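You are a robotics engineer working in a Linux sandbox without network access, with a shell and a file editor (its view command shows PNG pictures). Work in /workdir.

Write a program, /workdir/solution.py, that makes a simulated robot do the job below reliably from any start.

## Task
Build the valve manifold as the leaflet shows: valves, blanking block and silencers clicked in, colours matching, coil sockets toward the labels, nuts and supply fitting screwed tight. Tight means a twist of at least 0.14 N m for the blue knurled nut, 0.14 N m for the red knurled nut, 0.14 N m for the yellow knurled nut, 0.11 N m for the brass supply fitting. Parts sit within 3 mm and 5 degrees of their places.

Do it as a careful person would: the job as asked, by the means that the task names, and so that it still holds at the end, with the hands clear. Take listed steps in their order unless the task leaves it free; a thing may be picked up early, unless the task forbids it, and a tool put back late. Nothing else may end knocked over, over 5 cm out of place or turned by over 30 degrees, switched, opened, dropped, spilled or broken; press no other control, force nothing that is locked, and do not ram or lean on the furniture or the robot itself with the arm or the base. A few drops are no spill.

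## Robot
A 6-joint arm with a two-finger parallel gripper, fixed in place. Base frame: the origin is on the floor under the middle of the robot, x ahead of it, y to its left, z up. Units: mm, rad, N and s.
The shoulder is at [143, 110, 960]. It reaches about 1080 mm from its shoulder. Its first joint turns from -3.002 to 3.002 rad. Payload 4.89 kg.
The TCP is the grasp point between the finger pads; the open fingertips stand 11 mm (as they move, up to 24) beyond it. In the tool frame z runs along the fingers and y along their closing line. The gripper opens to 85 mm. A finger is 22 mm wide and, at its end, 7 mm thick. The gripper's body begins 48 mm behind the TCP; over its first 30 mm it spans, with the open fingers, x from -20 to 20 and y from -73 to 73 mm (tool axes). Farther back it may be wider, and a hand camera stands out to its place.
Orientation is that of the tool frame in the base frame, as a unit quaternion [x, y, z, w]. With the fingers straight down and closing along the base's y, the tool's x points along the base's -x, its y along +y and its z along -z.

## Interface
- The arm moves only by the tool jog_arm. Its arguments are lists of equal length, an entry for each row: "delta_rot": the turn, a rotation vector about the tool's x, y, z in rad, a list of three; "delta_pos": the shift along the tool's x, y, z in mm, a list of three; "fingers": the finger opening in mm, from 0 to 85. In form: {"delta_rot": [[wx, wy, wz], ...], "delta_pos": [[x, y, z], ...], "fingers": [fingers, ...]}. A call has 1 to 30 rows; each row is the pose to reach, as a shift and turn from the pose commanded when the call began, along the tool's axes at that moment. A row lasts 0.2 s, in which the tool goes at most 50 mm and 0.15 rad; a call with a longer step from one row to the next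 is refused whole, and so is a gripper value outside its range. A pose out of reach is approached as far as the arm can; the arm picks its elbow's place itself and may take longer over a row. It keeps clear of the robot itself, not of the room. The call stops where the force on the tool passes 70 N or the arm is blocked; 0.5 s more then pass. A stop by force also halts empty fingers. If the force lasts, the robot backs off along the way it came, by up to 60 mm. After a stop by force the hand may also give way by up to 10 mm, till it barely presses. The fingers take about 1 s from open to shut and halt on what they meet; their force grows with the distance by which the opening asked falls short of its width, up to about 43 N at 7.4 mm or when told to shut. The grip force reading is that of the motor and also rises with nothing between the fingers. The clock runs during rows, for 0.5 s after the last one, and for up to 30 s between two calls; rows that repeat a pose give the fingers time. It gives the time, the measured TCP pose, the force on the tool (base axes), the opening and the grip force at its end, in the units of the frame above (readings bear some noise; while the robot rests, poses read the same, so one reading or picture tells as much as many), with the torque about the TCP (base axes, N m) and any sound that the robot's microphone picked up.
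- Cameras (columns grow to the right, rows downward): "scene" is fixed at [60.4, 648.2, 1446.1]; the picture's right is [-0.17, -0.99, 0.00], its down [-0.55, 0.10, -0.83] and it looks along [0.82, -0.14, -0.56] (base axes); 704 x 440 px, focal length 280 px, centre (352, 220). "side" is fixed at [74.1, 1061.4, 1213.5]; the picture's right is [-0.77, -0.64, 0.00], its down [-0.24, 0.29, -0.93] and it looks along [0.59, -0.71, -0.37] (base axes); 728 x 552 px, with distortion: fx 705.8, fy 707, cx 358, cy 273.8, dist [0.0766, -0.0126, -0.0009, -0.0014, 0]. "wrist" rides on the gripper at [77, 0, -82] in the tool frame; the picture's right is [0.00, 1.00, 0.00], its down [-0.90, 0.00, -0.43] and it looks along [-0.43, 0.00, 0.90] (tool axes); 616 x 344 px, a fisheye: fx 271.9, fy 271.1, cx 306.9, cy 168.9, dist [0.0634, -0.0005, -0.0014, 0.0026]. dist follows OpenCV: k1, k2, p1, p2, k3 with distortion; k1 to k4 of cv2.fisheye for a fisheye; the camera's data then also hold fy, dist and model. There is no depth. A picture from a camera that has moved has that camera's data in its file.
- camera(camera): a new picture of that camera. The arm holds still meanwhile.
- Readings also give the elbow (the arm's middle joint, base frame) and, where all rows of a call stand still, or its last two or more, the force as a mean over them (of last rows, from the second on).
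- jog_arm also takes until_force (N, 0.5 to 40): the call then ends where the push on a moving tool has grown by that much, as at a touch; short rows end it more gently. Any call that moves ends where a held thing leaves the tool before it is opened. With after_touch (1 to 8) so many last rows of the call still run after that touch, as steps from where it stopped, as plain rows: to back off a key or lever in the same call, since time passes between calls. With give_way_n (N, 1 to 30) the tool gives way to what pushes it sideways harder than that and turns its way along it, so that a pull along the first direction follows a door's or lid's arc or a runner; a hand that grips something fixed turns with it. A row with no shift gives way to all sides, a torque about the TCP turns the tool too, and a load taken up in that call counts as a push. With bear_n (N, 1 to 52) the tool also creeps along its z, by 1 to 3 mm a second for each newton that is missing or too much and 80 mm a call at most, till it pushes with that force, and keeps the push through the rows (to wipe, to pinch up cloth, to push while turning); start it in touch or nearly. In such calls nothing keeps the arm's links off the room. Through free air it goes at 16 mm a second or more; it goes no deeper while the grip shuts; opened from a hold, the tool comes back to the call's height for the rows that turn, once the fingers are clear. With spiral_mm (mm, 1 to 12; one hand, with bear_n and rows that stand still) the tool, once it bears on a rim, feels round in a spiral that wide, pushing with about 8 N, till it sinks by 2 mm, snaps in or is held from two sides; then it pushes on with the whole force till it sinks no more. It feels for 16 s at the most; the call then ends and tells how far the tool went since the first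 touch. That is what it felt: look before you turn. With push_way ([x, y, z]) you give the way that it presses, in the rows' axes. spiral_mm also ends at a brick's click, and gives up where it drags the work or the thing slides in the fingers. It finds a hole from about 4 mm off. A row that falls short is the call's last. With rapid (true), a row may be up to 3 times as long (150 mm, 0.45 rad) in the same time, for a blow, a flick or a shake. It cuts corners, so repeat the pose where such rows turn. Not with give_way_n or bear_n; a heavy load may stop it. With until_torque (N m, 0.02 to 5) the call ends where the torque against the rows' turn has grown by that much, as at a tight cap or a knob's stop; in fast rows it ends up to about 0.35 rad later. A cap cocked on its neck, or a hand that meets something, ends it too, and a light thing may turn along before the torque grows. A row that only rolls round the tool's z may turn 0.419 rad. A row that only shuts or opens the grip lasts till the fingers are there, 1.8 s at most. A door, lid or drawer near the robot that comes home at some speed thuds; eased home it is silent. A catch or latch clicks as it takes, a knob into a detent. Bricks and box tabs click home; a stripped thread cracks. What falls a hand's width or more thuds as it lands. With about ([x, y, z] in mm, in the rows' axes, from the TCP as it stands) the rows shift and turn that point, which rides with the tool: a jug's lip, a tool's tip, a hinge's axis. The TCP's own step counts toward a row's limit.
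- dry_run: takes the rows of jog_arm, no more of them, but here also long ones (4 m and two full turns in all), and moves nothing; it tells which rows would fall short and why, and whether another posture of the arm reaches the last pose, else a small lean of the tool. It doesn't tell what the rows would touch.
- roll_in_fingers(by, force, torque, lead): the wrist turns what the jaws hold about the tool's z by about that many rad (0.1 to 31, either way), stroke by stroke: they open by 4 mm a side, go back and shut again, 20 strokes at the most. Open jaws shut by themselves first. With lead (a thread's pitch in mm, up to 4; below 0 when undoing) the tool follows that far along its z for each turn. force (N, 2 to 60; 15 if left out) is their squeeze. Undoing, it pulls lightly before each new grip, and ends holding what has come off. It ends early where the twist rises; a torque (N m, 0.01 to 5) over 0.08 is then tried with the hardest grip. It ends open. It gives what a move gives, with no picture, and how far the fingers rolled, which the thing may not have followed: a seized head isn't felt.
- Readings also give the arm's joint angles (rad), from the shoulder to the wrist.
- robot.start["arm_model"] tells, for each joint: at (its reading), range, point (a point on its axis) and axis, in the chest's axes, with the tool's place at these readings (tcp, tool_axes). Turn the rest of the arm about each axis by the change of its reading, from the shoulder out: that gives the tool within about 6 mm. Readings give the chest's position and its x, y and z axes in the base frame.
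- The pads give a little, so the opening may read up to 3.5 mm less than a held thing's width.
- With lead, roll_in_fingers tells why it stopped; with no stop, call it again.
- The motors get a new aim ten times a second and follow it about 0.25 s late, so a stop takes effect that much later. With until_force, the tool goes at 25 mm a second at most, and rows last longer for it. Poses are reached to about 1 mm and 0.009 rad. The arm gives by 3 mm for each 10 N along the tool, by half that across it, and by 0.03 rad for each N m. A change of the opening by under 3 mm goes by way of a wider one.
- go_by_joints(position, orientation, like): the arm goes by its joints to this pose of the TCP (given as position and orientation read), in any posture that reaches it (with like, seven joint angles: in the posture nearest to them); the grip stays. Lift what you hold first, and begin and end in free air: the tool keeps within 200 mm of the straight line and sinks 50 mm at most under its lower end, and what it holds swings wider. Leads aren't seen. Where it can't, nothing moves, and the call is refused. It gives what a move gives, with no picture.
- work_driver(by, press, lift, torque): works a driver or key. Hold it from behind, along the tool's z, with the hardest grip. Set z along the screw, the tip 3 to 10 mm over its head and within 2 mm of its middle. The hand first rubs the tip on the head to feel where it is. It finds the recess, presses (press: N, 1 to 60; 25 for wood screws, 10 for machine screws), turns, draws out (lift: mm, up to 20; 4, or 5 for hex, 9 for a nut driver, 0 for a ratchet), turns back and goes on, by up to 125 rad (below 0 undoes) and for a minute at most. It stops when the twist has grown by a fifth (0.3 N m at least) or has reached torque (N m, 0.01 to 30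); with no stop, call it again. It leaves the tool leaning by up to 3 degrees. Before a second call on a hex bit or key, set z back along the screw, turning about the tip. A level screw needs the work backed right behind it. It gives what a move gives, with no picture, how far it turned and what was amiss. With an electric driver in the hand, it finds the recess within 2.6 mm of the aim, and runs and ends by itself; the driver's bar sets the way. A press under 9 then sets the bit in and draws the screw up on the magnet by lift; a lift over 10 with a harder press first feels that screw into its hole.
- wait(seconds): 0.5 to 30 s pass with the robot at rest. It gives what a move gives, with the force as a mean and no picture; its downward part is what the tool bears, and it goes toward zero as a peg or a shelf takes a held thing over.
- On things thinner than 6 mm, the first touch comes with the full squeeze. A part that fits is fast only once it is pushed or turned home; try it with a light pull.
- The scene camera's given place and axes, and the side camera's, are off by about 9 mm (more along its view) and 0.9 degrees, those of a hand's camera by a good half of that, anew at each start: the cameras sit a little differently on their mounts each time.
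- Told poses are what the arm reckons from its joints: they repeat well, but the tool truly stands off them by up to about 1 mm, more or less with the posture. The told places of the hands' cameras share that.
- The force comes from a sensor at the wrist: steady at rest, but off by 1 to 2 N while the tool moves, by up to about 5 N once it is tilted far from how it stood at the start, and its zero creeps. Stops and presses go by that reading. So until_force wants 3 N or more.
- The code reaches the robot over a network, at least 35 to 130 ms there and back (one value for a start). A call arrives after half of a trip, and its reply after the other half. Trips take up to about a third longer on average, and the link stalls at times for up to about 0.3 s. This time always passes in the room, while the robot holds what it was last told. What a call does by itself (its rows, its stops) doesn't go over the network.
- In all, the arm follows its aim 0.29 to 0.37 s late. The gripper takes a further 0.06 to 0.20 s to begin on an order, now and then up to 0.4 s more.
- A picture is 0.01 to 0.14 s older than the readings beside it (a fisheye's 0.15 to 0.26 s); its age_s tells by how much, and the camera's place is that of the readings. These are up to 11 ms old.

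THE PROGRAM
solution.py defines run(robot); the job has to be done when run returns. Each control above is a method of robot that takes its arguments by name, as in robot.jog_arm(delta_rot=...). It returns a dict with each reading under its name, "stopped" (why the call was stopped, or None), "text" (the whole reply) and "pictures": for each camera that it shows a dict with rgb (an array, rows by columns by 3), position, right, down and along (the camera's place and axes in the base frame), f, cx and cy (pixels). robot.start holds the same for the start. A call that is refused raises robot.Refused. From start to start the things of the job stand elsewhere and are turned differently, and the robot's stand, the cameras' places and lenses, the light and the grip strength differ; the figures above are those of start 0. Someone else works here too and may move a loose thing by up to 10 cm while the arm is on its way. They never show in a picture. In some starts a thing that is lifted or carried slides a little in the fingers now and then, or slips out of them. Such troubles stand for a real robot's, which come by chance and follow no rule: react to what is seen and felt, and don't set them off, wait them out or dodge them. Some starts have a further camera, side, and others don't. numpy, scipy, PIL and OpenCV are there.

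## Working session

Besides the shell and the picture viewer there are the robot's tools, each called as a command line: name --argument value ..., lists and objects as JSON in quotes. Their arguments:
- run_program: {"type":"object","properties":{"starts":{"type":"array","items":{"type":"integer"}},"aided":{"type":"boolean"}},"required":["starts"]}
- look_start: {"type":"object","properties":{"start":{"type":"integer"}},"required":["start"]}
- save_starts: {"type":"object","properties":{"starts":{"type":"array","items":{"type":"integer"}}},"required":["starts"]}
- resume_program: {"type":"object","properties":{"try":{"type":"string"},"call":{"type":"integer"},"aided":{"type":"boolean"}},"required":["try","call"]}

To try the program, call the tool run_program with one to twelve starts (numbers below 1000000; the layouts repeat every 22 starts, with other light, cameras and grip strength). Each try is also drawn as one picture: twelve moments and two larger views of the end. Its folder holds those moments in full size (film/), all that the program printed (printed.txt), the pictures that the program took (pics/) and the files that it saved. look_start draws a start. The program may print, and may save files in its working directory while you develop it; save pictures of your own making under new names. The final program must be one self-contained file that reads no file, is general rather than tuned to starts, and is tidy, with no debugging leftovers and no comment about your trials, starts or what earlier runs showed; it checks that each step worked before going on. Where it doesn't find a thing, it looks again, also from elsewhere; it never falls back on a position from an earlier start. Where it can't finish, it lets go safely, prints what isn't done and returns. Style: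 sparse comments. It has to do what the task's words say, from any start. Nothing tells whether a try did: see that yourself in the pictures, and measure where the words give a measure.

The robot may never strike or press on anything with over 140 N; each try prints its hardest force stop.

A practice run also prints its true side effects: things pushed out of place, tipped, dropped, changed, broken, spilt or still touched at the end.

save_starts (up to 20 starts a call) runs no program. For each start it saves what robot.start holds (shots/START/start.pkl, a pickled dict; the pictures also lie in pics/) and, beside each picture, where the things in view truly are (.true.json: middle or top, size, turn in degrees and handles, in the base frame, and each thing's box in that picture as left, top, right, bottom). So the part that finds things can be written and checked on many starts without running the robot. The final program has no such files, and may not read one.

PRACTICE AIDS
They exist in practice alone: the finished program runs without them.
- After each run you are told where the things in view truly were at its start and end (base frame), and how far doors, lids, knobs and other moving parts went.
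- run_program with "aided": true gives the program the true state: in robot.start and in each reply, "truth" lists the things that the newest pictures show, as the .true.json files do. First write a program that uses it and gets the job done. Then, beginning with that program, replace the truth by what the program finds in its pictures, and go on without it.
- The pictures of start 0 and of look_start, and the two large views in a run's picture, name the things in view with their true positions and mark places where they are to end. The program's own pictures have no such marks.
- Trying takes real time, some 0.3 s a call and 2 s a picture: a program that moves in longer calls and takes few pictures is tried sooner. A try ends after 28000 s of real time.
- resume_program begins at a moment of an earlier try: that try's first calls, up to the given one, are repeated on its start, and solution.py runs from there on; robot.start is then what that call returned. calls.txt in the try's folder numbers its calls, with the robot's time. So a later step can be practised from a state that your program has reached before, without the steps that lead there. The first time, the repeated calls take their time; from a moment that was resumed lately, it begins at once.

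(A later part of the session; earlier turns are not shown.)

```bash
cd /workdir && cat src/c_view.py src/d_see.py
```

```text
# ---------------------------------------------------------------- pictures

class View:
    """A picture with its camera. mount corrects the told camera pose."""

    def __init__(self, picture, mount=np.zeros(6), hand=None, opening=85.0):
        self.rgb = np.asarray(picture['rgb'])
        self.size = np.array(self.rgb.shape[1::-1])
        self.focal = np.array([picture['f'], picture.get('fy', picture['f'])])
        self.centre = np.array([picture['cx'], picture['cy']])
        self.fisheye = picture.get('model') == 'fisheye'
        k = picture.get('dist', np.zeros(5))
        self.bulge = np.r_[k[3], k[2], k[1], k[0], 1] if self.fisheye else np.r_[k[1], k[0], 1]
        axes = np.array([picture['right'], picture['down'], picture['along']]).T
        self.told = frame(picture['position'], Rotation.from_matrix(axes).as_rotvec())
        self.hand, self.opening = hand, opening
        self.smooth = cv2.GaussianBlur(self.rgb.astype(np.float32), (0, 0), 0.7)
        self.colours = self._balanced()
        self.likeliest = None
        self.remount(mount)

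    def _balanced(self):
        """Log red / green, log blue / green and log brightness, against the bench's green mat."""
        r, g, b = np.log(self.smooth + 8).transpose(2, 0, 1)
        colours = np.dstack([r - g, b - g, (r + g + b) / 3])
        mat = (g - (r + b) / 2 > 0.08) & (abs(r - b) < 0.2)
        return colours - (np.median(colours[mat], 0) if mat.sum() > 2000 else np.float32([-0.15, -0.12, 4.7]))

    def remount(self, mount):
        self.pose = self.told @ frame(mount[:3], mount[3:])
        self.eye = self.pose[:3, 3]
        self._clear = None

    def project(self, points):
        q = (points - self.eye) @ self.pose[:3, :3]
        r = np.hypot(q[..., 0], q[..., 1]) + 1e-9
        t = np.arctan2(r, q[..., 2]) if self.fisheye else r / np.maximum(q[..., 2], 1e-3)
        return q[..., :2] * (t * np.polyval(self.bulge, t * t) / r)[..., None] * self.focal + self.centre

    def rays(self, pixels):
        m = (pixels - self.centre) / self.focal
        t = r = norm(m) + 1e-9
        for _ in range(6):
            t = r / np.polyval(self.bulge, t * t)
        t = t if self.fisheye else np.arctan(t)
        return np.concatenate([m * (np.sin(t) / r)[..., None], np.cos(t)[..., None]], -1) @ self.pose[:3, :3].T

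    def on_level(self, pixels, z):
        rays = self.rays(pixels)
        return self.eye + rays * ((z - self.eye[2]) / np.minimum(rays[..., 2], -1e-3))[..., None]

    @property
    def pixels(self):
        return np.dstack(np.meshgrid(np.arange(self.size[0]), np.arange(self.size[1]))).astype(float)

    @property
    def clear(self):
        """Where the picture is not taken up by the hand or by the lens's rim."""
        if self._clear is None:
            pixels = self.pixels
            self._clear = (norm(pixels - self.centre) < 1.17 * self.focal[0]) | (not self.fisheye)
            if self.hand is not None:
                to_tool = inverse(self.hand)
                lower = slice(self.size[1] // 2, None)
                rays = self.rays(pixels[lower]) @ to_tool[:3, :3].T
                self._clear[lower] &= hand_outline(self.opening).cast(carry(to_tool, self.eye), rays)[1] < 0
            self._clear[[0, 1, -2, -1]] = self._clear[:, [0, 1, -2, -1]] = False
        return self._clear

    def read(self, image, pixels):
        """The nearest values; outside the picture, those of its border."""
        at = np.clip(np.rint(pixels), 0, self.size - 1).astype(int)
        return image[at[..., 1], at[..., 0]]


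def edges(view, shape, T, reach, others=()):
    """Matches a model's edge points with the picture's edges, within reach pixels across them.

    Gives the points, their normals in the picture, the matched pixels and the edges' strength.
    """
    points, tangents = shape.outline(carry(inverse(T), view.eye))
    world = carry(T, points)
    pixels = view.project(world)
    along = view.project(carry(T, points + 0.2 * tangents)) - pixels
    seen = view.read(view.clear, pixels) & (norm(along) > 0.02)
    for other in others:
        back = inverse(other.pose)
        seen &= ~other.shape.hides(carry(back, world + unit(view.eye - world)), carry(back, view.eye))
    points, pixels, normals = points[seen], pixels[seen], unit(along[seen])[:, ::-1] * [-1, 1]
    if not len(points):
        return points, normals, pixels, np.zeros(0)
    steps = np.arange(-reach - 1, reach + 1.01, 0.5)
    at = (pixels[:, None] + steps[:, None] * normals[:, None]).astype(np.float32)
    profile = np.sqrt(cv2.remap(view.smooth, at[..., 0], at[..., 1], cv2.INTER_LINEAR,
                                borderMode=cv2.BORDER_REPLICATE))
    slope, steps = norm(profile[:, 2:] - profile[:, :-2]), steps[1:-1]
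    inner = slope[:, 1:-1]
    merit = np.where((inner >= slope[:, :-2]) & (inner > slope[:, 2:]), inner, 0)
    best = (merit * np.exp(-(steps[1:-1] / reach) ** 2)).argmax(1)
    row = np.arange(len(best))
    before, peak, after = (slope[row, best + k] for k in range(3))
    found = steps[best + 1] + np.clip(0.25 * (before - after) / (before - 2 * peak + after - 1e-9), -0.5, 0.5)
    return points, normals, pixels + found[:, None] * normals, merit[row, best]


def find_stripes(view):
    """Poses of the manifold from its row of blue, red and yellow stripes, the likeliest first."""
    hue, saturation, value = cv2.split(cv2.cvtColor(view.rgb, cv2.COLOR_RGB2HSV))
    vivid = (saturation > 75) & (value > 45) & view.clear
    patches = []
    for mask in ((hue > 98) & (hue < 120), (hue > 165) | (hue < 7), (hue > 15) & (hue < 34)):
        count, labels = cv2.connectedComponents((mask & vivid).astype(np.uint8))
        found = []
        for k in np.flatnonzero(np.bincount(labels.ravel())[1:] >= 8) + 1:
            points = view.on_level(np.argwhere(labels == k)[:, ::-1].astype(float), TABLE + DECK)[:, :2]
            (x, y), sides, _ = cv2.minAreaRect(points.astype(np.float32))
            if 35 < max(sides) < 100 and 8 < min(sides) < 50:
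                found.append((np.array([x, y]), abs(max(sides) - 62) + abs(min(sides) - 23)))
        patches.append(found)
    options = []
    for (blue, a), (red, b), (yellow, c) in itertools.product(*patches):
        flaw = abs(norm(yellow - blue) - 96) + 2 * norm((blue + yellow) / 2 - red)
        if flaw < 30:
            x = unit(yellow - blue)
            T = frame([*((blue + red + yellow) / 3 - STATION[RED] * x), TABLE], UP * np.arctan2(x[1], x[0]))
            options.append((flaw + (a + b + c) / 3, T))
    return sorted(options, key=lambda option: option[0])


def find_manifold(views):
    """The manifold's rough pose on which most views agree, or None."""
    options = sorted((option for view in views for option in find_stripes(view)), key=lambda option: option[0])
    poses = [T for _, T in options]
    return max(poses, key=lambda T: sum(norm(T[:3, 3] - other[:3, 3]) < 60 for other in poses), default=None)


def calibrate(views, T):
    """Fits the hand camera's mount and the manifold's pose to views from several sides."""
    spread = np.array([8, 8, 8, 0.015, 0.015, 0.015])

    def pose(x):
        return T @ frame([x[6], x[7], 0], UP * x[8])

    def solve(x, matches, scale):
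        def misfit(x):
            errors = [x[:6] / spread]
            for view, (points, normals, pixels) in matches:
                view.remount(x[:6])
                errors.append(((view.project(carry(pose(x), points)) - pixels) * normals).sum(1))
            return np.concatenate(errors)
        result = least_squares(misfit, x, loss='soft_l1' if scale > 2 else 'cauchy', f_scale=scale,
                               x_scale=np.r_[spread, 8, 8, 0.02])
        return result.x, misfit(result.x)[6:]

    marks = np.array([(STATION[paint], y, DECK) for paint in (BLUE, YELLOW) for y in (-30, 30)] * 2)
    matches = []
    for view in views:
        for _, seen in find_stripes(view)[:1]:
            if norm(seen[:3, 3] - T[:3, 3]) < 40:
                matches.append((view, (marks, np.repeat(np.eye(2), 4, 0), view.project(carry(seen, marks)))))
    if len(matches) < 2:
        raise Failed('the manifold was seen too seldom')
    x, errors = solve(np.zeros(9), matches, 3)
    for reach in (6, 4, 3, 2, 2):
        matches = []
        for view in views:
            view.remount(x[:6])
            points, normals, pixels, strength = edges(view, MANIFOLD_TOP, pose(x), reach)
            good = (strength > 0.4) & (norm(carry(pose(x), points) - view.eye) < 420)
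            matches.append((view, (points[good], normals[good], pixels[good])))
        x, errors = solve(x, matches, reach / 4)
    if len(errors) < 400 or np.median(abs(errors)) > 0.6:
        raise Failed('the manifold does not fit its pictures')
    return x[:6], pose(x)


# ---------------------------------------------------------------- finding things

# For each paint: its brightnesses, its two hues at these, and the spread of either hue.
PALETTE = {
    GREEN: ((-0.5, 0.2), (-0.01, 0.03), (0.0, 0.01), 0.025, 0.025),
    RED: ((-0.95, -0.4, 0.0, 0.25), (0.5, 0.93, 0.93, 0.55), (0.28, 0.16, 0.12, 0.1), 0.17, 0.05),
    YELLOW: ((-0.65, -0.1, 0.25, 0.65), (0.17, 0.31, 0.3, 0.15), (-0.22, -0.64, -0.62, -0.3), 0.05, 0.13),
    BLUE: ((-0.9, -0.3, 0.1, 0.35), (-0.2, -0.28, -0.26, -0.12), (0.39, 0.49, 0.49, 0.35), 0.1, 0.055),
    CYAN: ((-0.55, -0.05, 0.3), (-0.23, -0.27, -0.13), (0.26, 0.26, 0.24), 0.07, 0.04),
    BRONZE: ((-0.65, -0.25, 0.15), (0.27, 0.37, 0.38), (-0.06, -0.15, -0.21), 0.045, 0.055),
    BRASS: ((-0.75, -0.45, -0.2, 0.35), (0.03, 0.07, 0.16, 0.17), (0.0, -0.01, -0.04, -0.04), 0.05, 0.05),
    BLACK: ((-1.1, -0.5), (0.04, 0.1), (0.29, 0.17), 0.04, 0.055),
    GREY: ((-0.5, 0.2), (0.08, 0.12), (0.15, 0.11), 0.025, 0.03),
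    WHITE: ((-0.15, 0.25, 0.75), (0.1, 0.13, 0.15), (0.06, 0.07, 0.09), 0.03, 0.035),
    CREAM: ((0.0, 0.5), (0.16, 0.19), (-0.02, -0.02), 0.025, 0.025),
    METAL: ((-0.75, -0.1, 0.6), (0.08, 0.13, 0.14), (0.15, 0.11, 0.09), 0.04, 0.045),
    SLATE: ((-0.65, -0.1), (0.08, 0.13), (0.19, 0.13), 0.025, 0.03),
    PAPER: ((0.0, 0.8), (0.15, 0.15), (0.06, 0.08), 0.03, 0.035),
}
SURE = 3.0
FREE = np.eye(6)
FLAT = FREE[[0, 1, 5]]


def likelihood(colours, paint):
    levels, reds, blues, red_spread, blue_spread = PALETTE[paint]
    red, blue, level = np.moveaxis(colours, -1, 0)
    off = (((red - np.interp(level, levels, reds)) / red_spread) ** 2
           + ((blue - np.interp(level, levels, blues)) / blue_spread) ** 2
           + ((level - np.clip(level, levels[0], levels[-1])) / 0.08) ** 2)
    scale = red_spread * blue_spread * (levels[-1] - levels[0] + 0.2)
    return np.maximum(-3.5 * np.log1p(off / 4) - np.log(scale), 0)


class Thing:
    """Something on the bench. rests are the ways it can lie, its usual one first."""

    def __init__(self, name, shape, paints=(), rests=(np.eye(4),), pose=None):
        self.name, self.shape, self.paints, self.rests, self.pose = name, shape, paints, rests, pose

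    @property
    def middle(self):
        return carry(self.pose, self.shape.middle)

    def distance(self, points):
        return self.shape.distance(carry(inverse(self.pose), points))

    def cast(self, origin, rays):
        back = inverse(self.pose)
        return self.shape.cast(carry(back, origin), rays @ back[:3, :3].T)


class Part(Thing):
    """A piece of the kit.

    seat is its place in the manifold's frame. It first meets its guide entry mm above that,
    and can be pushed on to thread mm above it. clicks tells whether it snaps in.
    """

    def __init__(self, name, shape, paints, seat, entry, thread=0.0, clicks=False):
        rests = [np.eye(4), turned(x=90)]
        if not shape.round:
            rests += [turned(x=-90), turned(y=90), turned(y=-90)]
        if len(shape.bodies) > 1 or not shape.round:
            rests.append(turned(x=180))
        super().__init__(name, shape, paints, rests)
        self.seat, self.entry, self.thread, self.clicks = frame(seat), entry, thread, clicks
        self.topples = shape.round and len(shape.bodies) > 1
        self.carried = self.placed = self.done = False


def posed(shape, turn, middle):
    return shifted(turn, middle - carry(turn, shape.middle))


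def height(shape, turn):
    """How high the shape's middle is when it lies in this turn."""
    return ((shape.middle - shape.edge) @ turn[2, :3]).max()


def level(others, points):
    """The height of what lies under the points."""
    above = points * [1, 1, 0] + UP * 2000
    depths = [other.cast(above, -UP)[0] for other in others]
    return np.maximum(2000 - np.min(depths, 0), TABLE)


def evidence(view, pixels, paints, others, distance):
    """For a grid of pixels: how much likelier each paint is than what is known to be behind."""
    rays = view.rays(pixels)
    depth, backdrop = np.full(rays.shape[:2], np.inf), np.full(rays.shape[:2], MIXED)
    for other in others:
        to = other.middle - view.eye
        near = rays @ to > np.sqrt(max(to @ to - other.shape.radius ** 2, 0)) - 1e9 * (norm(to) < other.shape.radius)
        if near.any():
            t, paint = other.cast(view.eye, rays[near])
            backdrop[near] = np.where(t < depth[near], np.where(paint == PAPER, MIXED, paint), backdrop[near])
            depth[near] = np.minimum(t, depth[near])
    colours = view.read(view.colours, pixels)
    if view.likeliest is None:
        view.likeliest = np.max([likelihood(view.colours, paint) for paint in PALETTE], 0)
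    likeliest = view.read(view.likeliest, pixels)
    known = np.maximum(likeliest - SURE, 0)
    for paint in np.unique(backdrop):
        there = cv2.dilate((backdrop == paint).astype(np.uint8), np.ones((3, 3))) > 0
        likely = likeliest[there] if paint == MIXED else likelihood(colours[there], paint)
        if paint == SLATE:
            # Grey and black parts differ from this tray by their brightness alone.
            relief = colours[there, 2] - np.median(colours[backdrop == paint, 2])
            likely = likely - (relief / np.where(relief > 0, 0.17, 0.22)) ** 2
        known[there] = np.maximum(known[there], likely)
    seen = view.read(view.clear, pixels) & (depth > distance)
    # Brass mirrors what is around it, so no colour speaks much against it.
    votes = [np.clip(likelihood(colours, paint) - known, -0.4 if paint == BRASS else -SURE, SURE) for paint in paints]
    return np.array(votes) * seen, seen


def sights(views, point, count):
    """The nearest views that show a point."""
    showing = [view for view in views if view.read(view.clear, view.project(point))]
    return sorted(showing, key=lambda view: norm(view.eye - point))[:count]


def match(thing, views, others, middle, turns, offsets, cells):
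    """The best of these turns and offsets for a thing: its score, its quality (up to 1) and its pose."""
    shape = thing.shape
    turns = np.array(turns)
    total, area, weights = (np.zeros((len(turns), len(offsets))) for _ in range(3))
    for view in views:
        distance, centre = norm(middle - view.eye), view.project(middle)
        step = 2.4 * shape.radius * view.focal[0] / distance / cells
        shifts = np.rint((view.project(middle + offsets) - centre) / step).astype(int)
        pad = min(abs(shifts).max(), 2 * cells)
        shifts = np.clip(shifts, -pad, pad) + pad
        ticks = (np.arange(cells + 2 * pad) - pad - (cells - 1) / 2) * step
        pixels = centre + np.dstack(np.meshgrid(ticks, ticks))
        votes, seen = evidence(view, pixels, shape.paints, others, distance - 0.3 * shape.radius)
        stray = np.maximum(votes[[shape.paints.index(paint) for paint in thing.paints]].max(0), 0)
        rays = view.rays(pixels[pad:pad + cells, pad:pad + cells]).reshape(-1, 3)
        origins = (view.eye - middle) @ turns[:, :3, :3] + shape.middle
        paints = shape.cast(origins[:, None], rays @ turns[:, :3, :3])[1].reshape(-1, cells, cells)
        inside = paints >= 0
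        around = binary_dilation(inside, np.ones((1, 3, 3)), cells // 16) & ~inside

        def summed(masks, maps):
            windows = sliding_window_view(maps, (cells, cells), (-2, -1))[:, shifts[:, 1], shifts[:, 0]]
            return np.tensordot(np.float32(masks), np.float32(windows), ((0, 2, 3), (0, 2, 3)))

        weight = (100 / distance / cells) ** 2
        total += weight * summed([paints == paint for paint in shape.paints] + [around], np.r_[votes, [-stray / 2]])
        area += weight * summed([inside], seen[None])
        weights += weight * inside.sum((1, 2))[:, None]
    i, k = np.unravel_index(total.argmax(), total.shape)
    quality = total[i, k] / (SURE * max(area[i, k], 0.5 * weights[i, k]) + 1e-9)
    return total[i, k], quality, posed(shape, turns[i], middle + offsets[k])


def colour_match(thing, T, views, others):
    return match(thing, views, others, carry(T, thing.shape.middle), [turn_of(T)], np.zeros((1, 3)), 48)[:2]


def lattice(reach, count, upward=0):
    ticks = np.linspace(-reach, reach, count)
    return np.array(list(itertools.product(ticks, ticks, ticks if upward else [0])))


def heat(paints, views, others, points):
    """How well the paints show at the points of a level grid."""
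    votes, sightings = 0, 0
    for view in views:
        distance = norm(points - view.eye)
        found, seen = evidence(view, view.project(points), paints, others, distance - 25)
        votes = votes + np.maximum(found.max(0), -1) / distance ** 2
        sightings = sightings + seen / distance ** 2
    return votes / (sightings + 1e-5)


def candidates(thing, views, others, points, count):
    """The grid points over which the thing's paint shows best."""
    size = thing.shape.radius / norm(points[0, 1] - points[0, 0])
    heights = (8, 20, 32) if isinstance(thing, Part) else (thing.shape.high[2],)
    votes = np.max([cv2.GaussianBlur(heat(thing.paints, views, others, points + UP * z), (0, 0), size / 4)
                    for z in heights], 0)
    peaks = (votes > -0.5) & (votes == cv2.dilate(votes, np.ones((2 * int(size / 2 + 1) + 1,) * 2)))
    return points[peaks][np.argsort(-votes[peaks])[:count]]


def find_leaflet(views, others, bench):
    """The leaflet's pose, from the line along which it stands on the bench."""
    xs, ys = np.meshgrid(np.arange(-570, 571, 6), np.arange(-250, 441, 6))
    points = carry(bench, np.dstack([xs, ys, 0 * xs]))
    votes = heat([PAPER], views, others, points)
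    across = np.dstack(np.meshgrid(*[np.arange(-42, 43) * 6.0] * 2, [0]))
    options = []
    for yaw in range(-40, 41, 2):
        u, v, _ = np.moveaxis(across @ turned(z=yaw)[:3, :3], -1, 0)
        sheet = (abs(u) < 210) & (v > 0) & (v < 30)
        fits = cv2.filter2D(votes, -1, 2.0 * sheet - ((abs(u) < 240) & (abs(v) < 30)), borderType=cv2.BORDER_CONSTANT)
        options.append((fits.max() / sheet.sum(), yaw, points.reshape(-1, 3)[fits.argmax()]))
    score, yaw, foot = max(options, key=lambda option: option[0])
    if score < 0.5:
        return None
    T = shifted(bench @ turned(z=yaw) @ turned(x=-LEAFLET_LEAN), foot - bench[:3, 3])
    return fit(LEAFLET, T, views, others, FLAT, (8, 5, 3))[0]


def search(thing, views, others, near, rest):
    """The score and the pose of a thing that lies near a point in the given way."""
    shape = thing.shape
    spins = not shape.round or abs(rest[2, 2]) < 0.9
    turns = [turned(z=a) @ rest for a in (range(0, 360, 15) if spins else [0])]
    for reach, cells, swing in ((0.7, 20, 8), (0.3, 32, 4), (0.08, 48, 0)):
        near = near * [1, 1, 0] + UP * (level(others, near + lattice(4, 3)).min() + height(shape, rest))
        score, quality, T = match(thing, views, others, near, turns, lattice(reach * shape.radius, 9), cells)
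        if quality < 0:
            break
        near = carry(T, shape.middle)
        swings = [a * swing + flip for a in (0, -1, 1, -2, 2) for flip in (0, 180)] if spins and swing else [0]
        turns = [turned(z=a) @ turn_of(T) for a in swings]
    return score, T


def fit(shape, T, views, others, moves, reaches):
    """Moves a pose onto the pictures' edges, by the given twists about the shape's middle.

    Gives the pose and the share of its outline that has an edge under it.
    """
    middle, start = carry(T, shape.middle), turn_of(T)
    give = np.r_[3, 3, 3, 0.1, 0.1, 0.1]

    def pose(x):
        twist = x @ moves * give
        return posed(shape, frame(turn=twist[3:]) @ start, middle + twist[:3])

    def misfit(x):
        T = pose(x)
        return np.concatenate([((view.project(carry(T, points)) - pixels) * normals).sum(1) * weight
                               for view, points, normals, pixels, weight in matches] + [0.3 * x])

    x = np.zeros(len(moves))
    for reach in reaches:
        found = [(view, *edges(view, shape, pose(x), reach, others)) for view in views]
        matches = [(*match, np.minimum(strength / 0.8, 1)) for *match, strength in found]
        x = least_squares(misfit, x, loss='cauchy', f_scale=max(reach / 4, 0.5), max_nfev=8).x
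    weights = np.concatenate([match[-1] for match in matches])
    errors = misfit(x)[:len(weights)] / (weights + 1e-6)
    return pose(x), (weights / (1 + errors ** 2 / 0.5)).sum() / max(len(weights), 10)


def judge(thing, T, views, others, moves=FLAT):
    """Fits a pose to the edges. Gives its rank among poses, its merit (up to 1) and the pose."""
    if moves is FLAT and thing.shape.round and abs(T[2, 2]) > 0.99:
        moves = FLAT[:2]
    T, share = fit(thing.shape, T, views, others, moves, (6, 4, 2) if thing.shape.radius > 60 else (4, 3, 2))
    score, quality = colour_match(thing, T, views, others)
    sunk = min(other.distance(carry(T, thing.shape.edge)).min() for other in others) < -5
    odds = (1.1 if T[2, 2] > 0.8 else 1) * (0.6 if sunk else 1)
    return max(score, 0) * share * odds, np.sqrt(max(quality, 0)) * share, T


def leaning(thing, T, views, others):
    """The best pose near T for a thing on uneven ground: tilted, or flat on one of the levels."""
    shape = thing.shape
    for swing in (16, 16, 8, 4):
        turns = [turned(*a) @ turn_of(T) for a in lattice(swing, 3, True)]
        T = match(thing, views, others, carry(T, shape.middle), turns, lattice(swing / 4 + 1, 5, True), 40)[2]
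    rank, merit, T = judge(thing, T, views, others, FREE)
    middle = carry(T, shape.middle)
    if shape.round:
        T = T @ frame(turn=UP * np.arctan2(-T[2, 0], T[2, 1]))
    options = [(0.93 * rank, merit, T)]
    for rest in thing.rests:
        down = T[:3, :3] @ rest[2, :3]
        if angle(down, UP) < 9:
            turn = frame(turn=unit(np.cross(down, UP)) * np.radians(angle(down, UP))) @ turn_of(T)
            for z in np.unique(level(others, carry(T, shape.edge)).round()) + height(shape, turn):
                if abs(z - middle[2]) < 2.5:
                    options.append(judge(thing, posed(shape, turn, [*middle[:2], z]), views, others))
    return max(options, key=lambda option: option[0])


def find(thing, views, others, points):
    """The merit and the pose of a thing's likeliest place over a grid of points."""
    shape, best = thing.shape, (0, None)
    for near in candidates(thing, views, others, points, 4):
        near_views = sights(views, near, 5)
        if not near_views or best[0] > 0.45:
            continue
        found = [search(thing, near_views, others, near, rest) for rest in thing.rests]
        top = max(score for score, _ in found)
        options = [judge(thing, T, near_views, others) for score, T in found if score > 0.7 * top > 0]
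        under = [level(others, carry(T, shape.edge) + side) for *_, T in options for side in lattice(6, 2)]
        if isinstance(thing, Part) and len(near_views) > 1 and options and np.ptp(under) > 1:
            options += [leaning(thing, T, near_views, others) for _, merit, T in options if merit > 0.1]
        _, merit, T = max(options, key=lambda option: option[0], default=(0, 0, None))
        if merit > best[0]:
            best = merit, T
    return best


def on_guide(part, views, others, seat):
    """How far above its seat the pictures show a part on its guide, or None if it is not there."""
    best, moves = (0, None), FREE[:3] if len(views) > 1 else FREE[2:3]
    for up in np.arange(0, part.entry + 1, 3):
        T, share = fit(part.shape, shifted(seat, up * UP), views, others, moves, (3, 2))
        off = T[:3, 3] - seat[:3, 3]
        if share > 0.33 and norm(off[:2]) < 2 and off[2] > -2.5:
            quality = colour_match(part, T, views, others)[1]
            rank = share * (1 + quality) * (1 if up else 1.2)
            if quality > (-0.1 if part.clicks else 0.15) and rank > best[0]:
                best = rank, off[2], share, quality
    print('   guide', part.name, len(views), np.array(best[1:] if best[0] else []))
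    return best[1]
```

```bash
cd /workdir && cat src/e_plan.py dev/spy.py
```

```text
# ---------------------------------------------------------------- the kit and how to hold it

SPINS = np.array([turned(z=a) for a in range(0, 360, 15)])


def kit():
    """The parts in the leaflet's order."""
    colours = {'blue': BLUE, 'red': RED, 'yellow': YELLOW}
    parts = [Part('supply fitting', FITTING, [CYAN, BRASS], (*SUPPLY, DECK - 8), 8, thread=5)]
    parts += [Part(f'{name} valve', valve(paint), [paint], (STATION[paint], 0, DECK), 6, clicks=True)
              for name, paint in colours.items()]
    parts += [Part('blanking block', BLANK, [GREY, WHITE], (STATION[GREY], 0, DECK), 6, clicks=True)]
    parts += [Part(f'{name} silencer', SILENCER, [BRONZE], (*hole, DECK - 12), 12, clicks=True)
              for name, hole in zip(('rear', 'front'), EXHAUSTS)]
    parts += [Part(f'coil for the {name} valve', COIL, [BLACK], (STATION[paint], STEM_Y, DECK + 26), 38)
              for name, paint in colours.items()]
    parts += [Part(f'{name} nut', nut(paint), [paint], (STATION[paint], STEM_Y, DECK + 54), 10, thread=7)
              for name, paint in colours.items()]
    return parts


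@functools.lru_cache(maxsize=None)
def grasps(shape):
    """The ways to hold a shape, by its main body or a long stem: tool poses in its frame, widths, costs."""
    main = shape.bodies[0]
    ways = (1, 2) if main[0] and len(shape.bodies) == 1 else (1,) if main[0] else (0, 1, 2)
    holds = [(main, k, 0) for k in ways] + [(body, 1, 4) for body in shape.bodies[1:] if body[2][2] > 12]
    poses, widths, costs = [], [], []
    for (is_round, centre, half, _), k, penalty in holds:
        axes = (turned(z=90), np.eye(4), turned(x=90))[k]
        middle, width = centre.copy(), 2 * half[k]
        if k < 2 and not is_round:
            middle[k], width = (shape.high + shape.low)[k] / 2, (shape.high - shape.low)[k]
        patch = half * ([0, 0, 1] if is_round and k == 1 else 1 - np.eye(3)[k])
        contact = middle + lattice(1, 13, True) * patch
        fingers, tip = hand_balls(width + 1.5), fingertip(width)
        for pitch, aside, depth in itertools.product(range(0, 360, 15), (0, -6, 6, -12, 12, -20, 20),
                                                     (7, 5, 3, 1, -2, -5, -8)):
            G = axes @ turned(y=pitch) @ frame([aside, 0, depth - tip])
            x, _, z = carry(inverse(G), contact - middle).T
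            padded = (abs(x) < 10) & (z < tip - 2)
            if (padded.mean() < 0.06 or np.hypot(np.ptp(x[padded]), np.ptp(z[padded])) < 5
                    or (shape.distance(carry(G, fingers[:, :3]) + middle) - fingers[:, 3]).min() < 0):
                continue
            hold = min(np.ptp(z[padded]), 14) + min(np.ptp(x[padded]), 14)
            cost = (28 - hold) / 12 + abs(aside) / (4 if is_round else 20) + width / 50 + abs(depth - 5) / 20
            spins = SPINS @ G if is_round and k == 1 else [G, G @ turned(z=180)]
            poses += [shifted(spin, middle) for spin in spins]
            widths += [width] * len(spins)
            costs += [cost + penalty] * len(spins)
    return np.array(poses), np.array(widths), np.array(costs)


def is_loose(thing):
    return isinstance(thing, Part) and not thing.placed


def tilt(poses):
    return angle(poses[..., :3, 2], -UP)


def lowest(poses, balls):
    return (poses[..., 2, :3] @ balls[:, :3].T - balls[:, 3]).min(-1) + poses[..., 2, 3]


def cheapest(costs, extra, limit=np.inf):
    """The index with the least sum of cost and extra(indices), which is slow and never negative."""
    order = np.argsort(costs, kind='stable')
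    best = None
    for start in range(0, len(order), 48):
        batch = order[start:start + 48]
        if costs[batch[0]] >= limit:
            break
        totals = costs[batch] + extra(batch)
        if totals.min() < limit:
            best, limit = batch[totals.argmin()], totals.min()
    return best


Plan = collections.namedtuple('Plan', 'grasp width opening target blockers')


class Scene:
    """What is known of the bench, and moves that keep clear of it."""

    def __init__(self, kinematics):
        self.kinematics = kinematics
        self.bench = None
        self.fixtures = []
        self.parts = kit()

    def things(self, but=None):
        return [thing for thing in self.fixtures + self.parts if thing.pose is not None and thing is not but]

    def ground(self, step, centre=None, reach=np.inf):
        """A grid on the part of the bench where things may lie."""
        x, y = (0, 0) if centre is None else carry(inverse(self.bench), centre)[:2]
        xs, ys = np.arange(-565, 566, step), np.arange(-260, 331, step)
        xs, ys = np.meshgrid(xs[abs(xs - np.clip(x, -500, 500)) < reach], ys[abs(ys - np.clip(y, -200, 270)) < reach])
        return carry(self.bench, np.dstack([xs, ys, 0 * xs]))

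    def gaps(self, poses, balls, things):
        """For each thing and tool pose, the room left between them; none if out of reach."""
        ease, _, links = self.kinematics.check(poses)
        centres = np.concatenate([carry(poses, balls[:, :3]), links], 1)
        radii = np.broadcast_to(np.r_[balls[:, 3], np.full(links.shape[1], 55)], centres.shape[:2])
        gaps = []
        for thing in things + [Thing('room', KEEP_OUT, pose=self.bench)]:
            shape, local = thing.shape, carry(inverse(thing.pose), centres)
            gap = norm(local - np.clip(local, shape.low, shape.high)) - radii
            near = gap < 15
            gap[near] = shape.distance(local[near]) - radii[near]
            gaps.append(gap.min(1))
        gaps[-1][ease < 0] = -99
        return np.array(gaps)

    def crowding(self, poses, openings, things, least=1.7):
        """For each thing and pose, the cost of the hand's coming in there. Loose parts could give way."""
        gaps = np.full((len(things) + 1, len(poses)), np.inf)
        for opening, back in openings:
            for value in np.unique(opening):
                some = np.broadcast_to(opening, len(poses)) == value
                gaps[:, some] = np.minimum(gaps[:, some], self.gaps(poses[some] @ frame(-back * UP),
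                                                                    hand_balls(value), things))
        barred = [20 if is_loose(thing) else np.inf for thing in things] + [np.inf]
        return np.where(gaps < least, np.array(barred)[:, None], 1.5 * np.maximum(1 - gaps / 8, 0) ** 2)

    def awkward(self, poses):
        ease, roll, _ = self.kinematics.check(poses)
        return np.where(ease > 0.02, tilt(poses) / 25 + abs(roll) / 5 + 4 * np.maximum(0.25 - ease, 0), np.inf)

    def pick(self, part, extra, then=None, limit=np.inf):
        """The best grasp of a part as it lies. extra and then(indices) add the costs of what follows."""
        poses, widths, costs = grasps(part.shape)
        tools, things = part.pose @ poses, self.things(part)
        costs = costs + extra + self.awkward(tools) + np.where(tilt(tools) < 62, 0, np.inf)
        spare = np.repeat([14, 9, 6], len(poses))

        def crowding(batch):
            i, opening = batch % len(poses), widths[batch % len(poses)] + spare[batch]
            cost = self.crowding(tools[i], [(widths[i], 0), (opening, 0), (opening, 15), (opening, 35)], things)
            return cost + (then(i) if then else 0)

        best = cheapest(np.tile(costs, 3) + (14 - spare) ** 2 / 30, lambda batch: crowding(batch).sum(0), limit)
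        if best is None:
            return None, None
        blockers = [thing for thing, cost in zip(things, crowding(np.array([best]))) if cost[0] >= 20]
        i = best % len(poses)
        return i, Plan(poses[i], widths[i], widths[i] + spare[best], None, blockers)

    def plan_fitting(self, part):
        """A grasp with which a part can go straight to its seat, if there is one."""
        shape, things, seat = part.shape, self.things(part), self.bench @ part.seat
        if part.pose[2, 2] < 0.9999 and not (shape.round and abs(part.pose[2, 2]) < 0.01):
            return None
        poses, widths, _ = grasps(shape)
        square = (tilt(poses) < 1) & (norm(poses[:, :2, 3]) < (0.1 if shape.round else 99))
        slanted = shape.round & (abs(tilt(poses) - 38) < 24)
        body = carry(seat, shape.edge)
        covered = [20.0 * (is_loose(thing) and thing.distance(body).min() < 4)
                   for thing in things] + [0]
        known = {}

        def seated(i):
            key = widths[i], *inverse(poses[i])[:3, 2 * shape.round:].round(2).ravel()
            if key not in known:
                tools = seat @ (SPINS if shape.round else SPINS[:1]) @ poses[i]
                costs = self.crowding(shifted(tools, UP * part.thread * slanted[i]),
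                                      [(widths[i], 0), (widths[i] + 10, 0), (widths[i] + 10, 20)], things)
                costs[-1] += self.awkward(tools)
                best = costs.sum(0).argmin()
                known[key] = costs[:, best] + covered, tools[best]
            return known[key]

        usable = (square | slanted) & (widths > 14) & (widths < 30)
        i, plan = self.pick(part, np.where(usable, 0, np.inf), lambda batch: np.array([seated(i)[0] for i in batch]).T)
        return plan and plan._replace(target=seated(i)[1] @ inverse(plan.grasp))

    def plan_move(self, part):
        """A grasp and a free spot that leave the part standing, or else nearer to that."""
        poses, widths, _ = grasps(part.shape)
        lying = part.pose[2, :3]
        rests = [rest for rest in part.rests if rest[2, :3] @ lying > 0.7 or rest[2, 2] > lying[2]]
        if part.topples and lying[2] < 0.9:
            rests = [rest for rest in part.rests[1:] if rest[2, 2] > -0.5 or lying[2] < -0.9]
        for limit in (19, np.inf):
            for rest in sorted(rests, key=lambda rest: (-round(rest[2, 2]), -rest[2, :3] @ lying)):
                rest = posed(part.shape, rest, UP * height(part.shape, rest))
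                tools = rest @ poses
                aloft = np.zeros(len(poses))
                for width in np.unique(widths):
                    aloft[widths == width] = np.maximum(2 - lowest(tools[widths == width], hand_balls(width)), 0)
                gentle = (aloft < (0.1 if part.topples else 6)) & (tilt(tools) < 58)
                i, plan = self.pick(part, tilt(tools) / 25 + np.where(gentle, aloft, np.inf), limit=limit)
                target = plan and self.spot(part, shifted(rest, UP * aloft[i]), plan)
                if target is not None:
                    return plan._replace(target=target)
        raise Failed(f'no way to take hold of the {part.name}')

    def plan_turning(self, part, hand):
        """The tool's pose for screwing down a part that rests on its thread, with the least turn from hand."""
        _, centre, half, _ = part.shape.bodies[0]
        grasp = shifted(HAND_DOWN, UP * (part.thread + centre[2] - half[2] + 3.5 + fingertip(2 * half[0])))
        heading = turned(z=np.degrees(np.arctan2(-hand[0, 1], hand[1, 1])))
        tools = shifted(heading @ SPINS @ grasp, carry(self.bench, part.seat[:3, 3]))
        return tools[np.argmin(self.awkward(tools) + 2 * (np.arange(len(tools)) > 0))]

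    def spot(self, part, rest, plan):
        """A pose on free, even ground to which the hand can bring a part."""
        things, points = self.things(part), self.ground(10)
        levels = level(things, points)
        even = (cv2.dilate(levels, np.ones((3, 3))) + cv2.dilate(-levels, np.ones((3, 3))) < 0.5) & (levels < TABLE + 5)
        even[:3] = even[-1] = even[:, :6] = even[:, -6:] = False
        room = 10 * cv2.distanceTransform(even.astype(np.uint8), cv2.DIST_L2, 5) + 5 - part.shape.radius
        out = norm(points[..., :2] - self.kinematics.base[:2])
        costs = (np.maximum(55 - room, 0) / 10 + norm(points - part.middle) / 300
                 + norm(points - self.bench[:3, 3]) / 300 + np.maximum(out - 750, 0) / 30)
        usable = (room > 12) & (np.indices(room.shape) % 2 == 0).all(0)
        points[..., 2] = levels
        turns = np.array([turned(z=a) @ rest for a in range(0, 360, 30)])
        targets = np.concatenate([shifted(turns, point) for point in points[usable]] or [np.zeros((0, 4, 4))])
        tools = targets @ plan.grasp
        openings = [(plan.width, 0), (plan.width + 14, 0), (plan.width + 14, 30)]
        # For the next grasp a lying part should point to the robot, a standing one face as in its seat.
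        outward = unit((targets[:, :3, 3] - self.kinematics.base) * [1, 1, 0])
        averted = (2 + 2 * (targets[:, :3, 2] * outward).sum(1)
                   + 2 * np.maximum(-targets[:, :3, 0] @ self.bench[:3, 0], 0) * rest[2, 2] ** 2)
        best = cheapest(np.repeat(costs[usable], len(turns)) + self.awkward(tools) + averted,
                        lambda batch: 3 * self.crowding(tools[batch], openings, things).sum(0), 50)
        return None if best is None else targets[best]

    def raised(self, T, z):
        """The pose brought up to a height, and drawn in as far as the arm needs."""
        T = shifted(T, UP * max(z - T[2, 3], 0))
        inward = unit((self.kinematics.base - T[:3, 3]) * [1, 1, 0])
        options = shifted(np.tile(T, (30, 1, 1)), np.outer(np.arange(30) * 8, inward))
        return options[np.argmax(self.kinematics.check(options)[0] > 0.015)]

    def route(self, A, B, balls, new_balls, but=None):
        """The corners of a clear way between two poses: up, across (maybe by the front) and down."""
        things, both = self.things(but), np.vstack([balls, new_balls])

        def upright(low, high, balls):
            gaps = self.gaps(np.array([low] + line(low, high, 10)), balls, things)
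            return (gaps > np.minimum(gaps[:, :1] - 1, 8)).all()

        floor = TABLE + 80 + max(T[2, 3] - lowest(T, both) for T in (A, B))
        front = shifted(self.bench @ turned(z=90) @ HAND_DOWN, self.bench[:3, 1] * -130)
        for rise, detour in sorted(itertools.product((0, 20, 45, 80, 130, 200, 280), (0, 100)), key=sum):
            z = max(floor, min(A[2, 3], B[2, 3])) + rise
            corners = [self.raised(T, z) for T in ([A, front, B] if detour else [A, B])]
            across = np.concatenate([self.kinematics.arc(a, b, 15) for a, b in zip(corners, corners[1:])])
            if (self.gaps(across, both, things).min() > 10
                    and upright(A, corners[0], balls) and upright(B, corners[-1], new_balls)):
                return corners
        raise Failed('no clear way for the hand')

    def viewpoint(self, point, earlier, but):
        """A hand pose that shows a point from near by, and from another side than the earlier views."""
        sides = np.array(list(itertools.product(range(0, 360, 20), (15, 30, 45), (170, 200, 240, 300, 370))))
        poses = np.array([turned(z=heading) @ HAND_DOWN for heading in sides[:, 0]])
        slant = np.radians(sides[:, 1])
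        rays = -poses[:, :3, 0] * np.sin(slant)[:, None] - UP * np.cos(slant)[:, None]
        eyes = point - rays * sides[:, 2:]
        poses = shifted(poses, eyes - poses[:, :3, :3] @ CAMERA_AT)
        costs = sides[:, 2] / 100 + abs(sides[:, 1] - 30) / 40 + self.awkward(poses)
        costs += np.where(lowest(poses, hand_balls(85)) > TABLE + 76, 0, np.inf)
        for view in earlier:
            costs += np.maximum(42 - angle(rays, point - view.eye), 0) / 10
        around = point + lattice(7, 2, True)
        for thing in self.things(but):
            back = inverse(thing.pose)
            costs += 3 * thing.shape.hides(carry(back, around) + 0 * eyes[:, None], carry(back, eyes)[:, None]).mean(1)
        best = cheapest(costs, lambda batch: np.where(
            self.gaps(poses[batch], hand_balls(85), self.things()).min(0) > 14, 0, np.inf))
        if best is None:
            raise Failed('no place to look from')
        return poses[best]


# ---- development spy
import pickle as _pk, time as _tm
np.set_printoptions(legacy='1.25', suppress=True, precision=2)
_LOG = dict(views=[], truth=[])
_KEY = {'fitting': 'supply', 'valve': 'air valve', 'blanking': 'blanking', 'silencer': 'silencer', 'coil': 'solenoid', 'nut': 'knurled'}


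def _true(part, at):
    w = part.name.split()
    key = 'solenoid' if w[0] == 'coil' else 'blanking' if w[0] == 'blanking' else _KEY[w[-1]]
    if key in ('air valve', 'knurled'):
        key = w[0] + ' ' + key
    c = [t for t in _LOG['truth'] if key in t['name']]
    if not c:
        return ''
    t = min(c, key=lambda t: norm(t['centre'] - at))
    return 'TRUE-est %s yaw %s tilt %s' % ((t['centre'] - at).round(1), t['yaw'], t['tilt'])


def _look(self):
    r = self.robot.camera(camera='wrist')
    class R:
        def camera(s, camera): return r
    rob, self.arm.robot = self.arm.robot, R()
    v = _look0(self)
    self.arm.robot = rob
    _LOG['truth'] = r.get('truth') or []
    _LOG['views'].append(dict(pic=r['pictures']['wrist'], hand=v.hand, w=v.opening, truth=r.get('truth'), mount=self.mount, bench=self.scene.bench,
        things=[(t.name, t.pose, getattr(t, 'placed', None)) for t in self.scene.fixtures + self.scene.parts],
        time=self.arm.reading['time_s'], done=[p.done for p in self.scene.parts], offset=self.arm.offset, held=self.held and self.held.name, grip=self.grip, tag=_tag[-1]))
    with open('views.pkl', 'ab') as f:
        _pk.dump(_LOG['views'].pop(), f)
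    _n[0] += 1
    if _n[0] > 125: raise SystemExit('too many views')
    if self.held:
        print('   held', _true(self.held, carry(self.arm.pose @ self.grip, (self.held.shape.low + self.held.shape.high) / 2)))
    return v


_tag, _n = [''], [0]
_look0, Builder.look = Builder.look, _look


def _wrap(cls, name, after):
    f = getattr(cls, name)
    def g(self, *a, **k):
        _tag.append(name); t = _tm.process_time()
        try:
            r = f(self, *a, **k)
        finally:
            _tag.pop()
        after(self, a, r, _tm.process_time() - t)
        return r
    setattr(cls, name, g)


def _pose(p):
    return 'none' if p.pose is None else '%s yaw %.1f tilt %.1f %s' % (p.middle.round(1), np.degrees(np.arctan2(p.pose[1, 0], p.pose[0, 0])), angle(p.pose[:3, 2], UP), _true(p, carry(p.pose, (p.shape.low + p.shape.high) / 2)))


def _plan(name):
    return lambda s, a, r, t: print('  ', name, r and ('tilt %.0f' % tilt(a[0].pose @ r.grasp), r.grasp[:3, 3].round(), r.width, r.opening, r.target[:3, 3].round(), 'tilt %.0f' % tilt(r.target @ r.grasp), [b.name for b in r.blockers]), 'cpu %.1f' % t)


_wrap(Builder, 'inspect', lambda s, a, r, t: print('[v%d t%.0f] %s:' % (_n[0], s.arm.reading['time_s'], a[0].name), _pose(a[0]), 'cpu %.1f' % t))
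_wrap(Builder, 'get_bearings', lambda s, a, r, t: print('missing', [p.name for p in s.scene.fixtures + s.scene.parts if p.pose is None], 'cpu %.1f' % t))
_wrap(Builder, 'take', lambda s, a, r, t: print('   took', _pose(a[0]), s.arm.width))
for _k in ('insert', 'put_down', 'survey', 'finish', 'check_all'):
    _wrap(Builder, _k, lambda *a: None)
_wrap(Scene, 'plan_fitting', _plan('fit'))
_wrap(Scene, 'plan_move', _plan('move'))

_bad = [0]
_print = print


def print(*a, **k):
    t = ' '.join(str(x) for x in a).replace('array', '')
    _print(t, **k)
    if t.startswith('Trying again') and ('not home' in t or 'not found' in t or 'no way' in t or 'no clear' in t or 'no place' in t):
        _bad[0] += 1
        if _bad[0] > 0: raise SystemExit('dev abort')


RESUME = None
if RESUME:
    def _restore(self):
        f = open('/workdir/runs/%s/views.pkl' % RESUME[0], 'rb')
        for _ in range(RESUME[1] + 1):
            r = _pk.load(f)
        fix = {'bench': BENCH, 'manifold': MANIFOLD, 'cream tray': tray(190, 150, CREAM), 'black tray': tray(170, 210, SLATE),
               'white block': Shape([box(160, 40, 0, 18, WHITE)], 6), 'leaflet': LEAFLET, 'its prop': LEAFLET_PROP}
        S = self.scene; P = {p.name: p for p in S.parts}
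        self.mount, S.bench = r['mount'], r['bench']
        for n, T, placed in r['things']:
            if n in P: P[n].pose, P[n].placed, P[n].done = T, placed, placed
            else: S.fixtures.append(Thing(n, fix[n], pose=T))
        self.arm.picture()
        if r['held']:
            self.held, self.grip, self.arm.holds, self.arm.opening = P[r['held']], r['grip'], self.arm.width, 0
    Builder.get_bearings = _restore
    _install = Builder.install
    Builder.install = lambda self, part: part.done or _install(self, part)
```

```bash
cd /workdir; ls runs; cat runs/020_start17/printed.txt | tail -40; tail -12 runs/019_start17/calls.txt; df -h . | tail -1
```

```text
003_start17
004_start17
005_start17
006_start17
007_start17
008_start17
009_start17
010_start17
011_start17
012_start17
013_start0
013_start11
014_start1
014_start10
014_start13
014_start15
014_start16
014_start18
014_start19
014_start2
014_start20
014_start3
014_start4
014_start6
015_start17
016_start17
017_start17
018_start17
019_start17
020_start17
time_s: 768.5
position: [657.1, 306.7, 863.8]
orientation: [-0.383, 0.924, -0.002, -0.001]
ft_force: [0.2, 0.6, -0.2]
ft_torque: [-0.01, 0.08, -0.04]
grip_width: 21.3
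finger_force: 31.9
joint angles: [0.276, 0.569, 0.0, 1.574, 2.143, 1.576, -0.51]
elbow: [278.0, 69.0, 1318.2]
chest position: [0.0, 0.0, 960.0]
chest axes: [[1.0, 0.0, 0.0], [0.0, 1.0, 0.0], [0.0, 0.0, 1.0]]
heard: pop
fingers rolled: 2.618
strokes: 3
stopped: it has come off its thread and is still held
[([657.0, 307.0, 843.0], -62.0, 0)]
roll 776.3 [657.2, 307.1, 863.5] [0.8, 0.3, -0.9] 32.3 None None 1.501 2 0.984
[([657.0, 307.0, 843.0], -147.0, 0)]
roll 794.2 [657.0, 306.5, 863.1] [0.9, 0.3, 0.1] 32.3 None None 3.002 3 1.892
[([657.0, 307.0, 842.0], 41.0, 0)]
roll 822.2 [657.1, 306.8, 862.3] [0.6, -0.1, 0.3] 32.3 None None 6.004 3 1.607
[([657.0, 307.0, 841.0], 58.0, 0)]
roll 884.8 [658.7, 307.6, 860.6] [0.3, -0.1, 0.2] 32.3 None None 16.755 6 2.646
[([658.0, 307.0, 839.0], 178.0, 1)]
roll 931.8 [659.1, 307.1, 859.9] [0.5, -0.2, 0.5] 32.3 the twist at the wrist rose to the torque asked for None 7.994 5 0.532
[([658.0, 307.0, 837.0], 63.0, 1)]
283 738.6 s jog_arm
284 742.6 s jog_arm
285 742.7 s camera
286 744.2 s jog_arm
287 745.6 s jog_arm
288 747.0 s jog_arm
289 749.0 s jog_arm
290 751.2 s jog_arm
291 752.2 s jog_arm
292 768.5 s roll_in_fingers
293 770.1 s jog_arm
294 770.3 s camera
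/dev/vda        252G  2.4G   79G   3% /
```

```bash
cd /workdir && tail -60 runs/019_start17/printed.txt; ls runs/020_start17 runs/020_start17/film; cat solution.py | head -50
```

```text
[v2 t532] front silencer: [ 847.7 -180.1  768.8] yaw 0.0 tilt 0.0 TRUE-est [ 0.3 -0.9  0. ] yaw -85.0 tilt 0 cpu 0.4
   fit ('tilt 0', ([-0.,  0., 48.]), 15.0, 29.0, ([624., 114., 764.]), 'tilt 0', []) cpu 0.4
   hover 0.45 0.1
   took [ 847.7 -180.1  768.8] yaw 0.0 tilt 0.0 TRUE-est [ 0.3 -0.9  0. ] yaw -85.0 tilt 0 14.8
   held TRUE-est [ 0.9 -0.8  0. ] yaw -70.0 tilt 0
   slide [0.46 0.17 0.45]
   deck [0.21 0.28 0.  ] 0.8
   press 5 [-0.2 -0.1 -0.2] ['snap'] True
   guide front silencer 1 [-0.09  0.53  0.79]
[v7 t572] coil for the blue valve: [646.5   5.9 758. ] yaw 36.0 tilt 0.0 TRUE-est [ 0.5 -0.9 -0. ] yaw 35.0 tilt 0 cpu 0.7
   fit ('tilt 0', ([-0., -0., 35.]), 24.0, 38.0, ([656., 308., 802.]), 'tilt 0', []) cpu 0.7
   hover 0.50 0.3
   took [646.4   5.7 758. ] yaw 35.2 tilt 0.0 TRUE-est [ 0.7 -0.7 -0. ] yaw 35.0 tilt 0 23.9
   held TRUE-est [ 0.2 -1.1 -0.1] yaw -90.0 tilt 0
   slide [-0.16  1.8   0.58]
   deck [-0.11  0.29  0.  ] 0.84
   press 5 [ 0.3 -0.2  0.3] [] True
   guide coil for the blue valve 1 [0.11 0.43 0.7 ]
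[v12 t619] coil for the red valve: [ 624.2 -210.1  754. ] yaw -85.5 tilt 0.0 TRUE-est [ 0.8 -0.5 -0. ] yaw -86.0 tilt 0 cpu 0.7
   fit ('tilt 0', ([-0., -0., 35.]), 24.0, 38.0, ([656., 260., 802.]), 'tilt 0', []) cpu 0.2
   hover 0.00 0.1
Trying again: the coil for the red valve is not where it was.
[v17 t643] coil for the red valve: [ 687.5 -249.7  754. ] yaw -85.3 tilt 0.0 TRUE-est [ 0.5 -0.9 -0. ] yaw -86.0 tilt 0 cpu 1.2
   fit ('tilt 0', ([-0., -0., 35.]), 24.0, 38.0, ([656., 260., 802.]), 'tilt 0', []) cpu 0.2
   hover 0.55 0.3
   took [ 687.6 -249.7  754. ] yaw -85.8 tilt 0.0 TRUE-est [ 0.4 -0.9 -0. ] yaw -86.0 tilt 0 23.9
   held TRUE-est [ 1.1 -0.6 -0. ] yaw -90.0 tilt 0
   slide [-0.47  2.    0.56]
   deck [-0.21  0.11  0.  ] 0.82
   press 5 [ 0.2 -0.2  0.5] [] True
   guide coil for the red valve 1 [0.22 0.55 0.69]
[v22 t686] coil for the yellow valve: [439.  165.6 754. ] yaw 78.7 tilt 0.0 TRUE-est [ 0.1 -0.6 -0. ] yaw 79.0 tilt 0 cpu 0.7
   fit ('tilt 0', ([-0., -0., 35.]), 24.0, 38.0, ([656., 212., 802.]), 'tilt 0', []) cpu 0.2
   hover 0.55 0.3
   took [439.  165.5 754. ] yaw 78.6 tilt 0.0 TRUE-est [ 0.1 -0.5 -0. ] yaw 79.0 tilt 0 23.9
   held TRUE-est [-0.2 -1.  -0.1] yaw -90.0 tilt 0
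   slide [-1.03  1.31  0.59]
   deck [-0.38  0.12  0.  ] 0.81
   press 5 [ 0.8 -0.1  0.4] [] True
   guide coil for the yellow valve 1 [-0.69  0.61  0.74]
[v27 t724] blue nut: [481.9 247.3 746. ] yaw 0.0 tilt 0.0 TRUE-est [ 0.1 -1.3 -0. ] yaw 86.0 tilt 0 cpu 0.5
   fit ('tilt 0', ([-0., -0., 27.]), 22.0, 36.0, ([656., 308., 830.]), 'tilt 0', []) cpu 1.1
   hover 0.42 0.3
   took [481.8 247.2 746. ] yaw 0.0 tilt 0.0 TRUE-est [ 0.2 -1.2 -0. ] yaw 86.0 tilt 0 21.7
   held TRUE-est [ 0.3 -0.6 -0.4] yaw 86.0 tilt 0
   slide [-0.31  3.89  0.56]
   deck [-0.23  0.45  0.  ] 0.83
   press 5 [ 0.3 -0.5  1.1] [] True
   roll 2.618 it has come off its thread and is still held [656.5 307.4 863.9]
Trying again: the blue nut is not home.
dev abort
runs/020_start17:
calls.txt
film
film.png
pics
printed.txt
solution.py

runs/020_start17/film:
00_523s.png
01_553s.png
02_582s.png
03_614s.png
04_647s.png
05_686s.png
06_724s.png
07_769s.png
08_822s.png
09_885s.png
10_932s.png
11_932s.png
import numpy as np
def show(t,r):
    print(t,r['time_s'],r['position'],r['ft_force'],r['grip_width'],r['stopped'],r.get('heard'),r.get('fingers rolled'),r.get('strokes'),r['joint angles'][-1])
def truth(robot):
    print([(t['centre'],t['yaw'],t['tilt']) for t in robot.camera(camera='wrist')['truth'] if 'blue knurled' in t['name']])
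def run(robot):
    print(robot.start['text'][-700:]); truth(robot)
    for by in (1.5,3,6,31,31,31):
        r=robot.roll_in_fingers(by=by,force=15,lead=1.25,torque=0.2); show('roll',r); truth(robot)
        if r['stopped'] and 'torque' in r['stopped']: break
```

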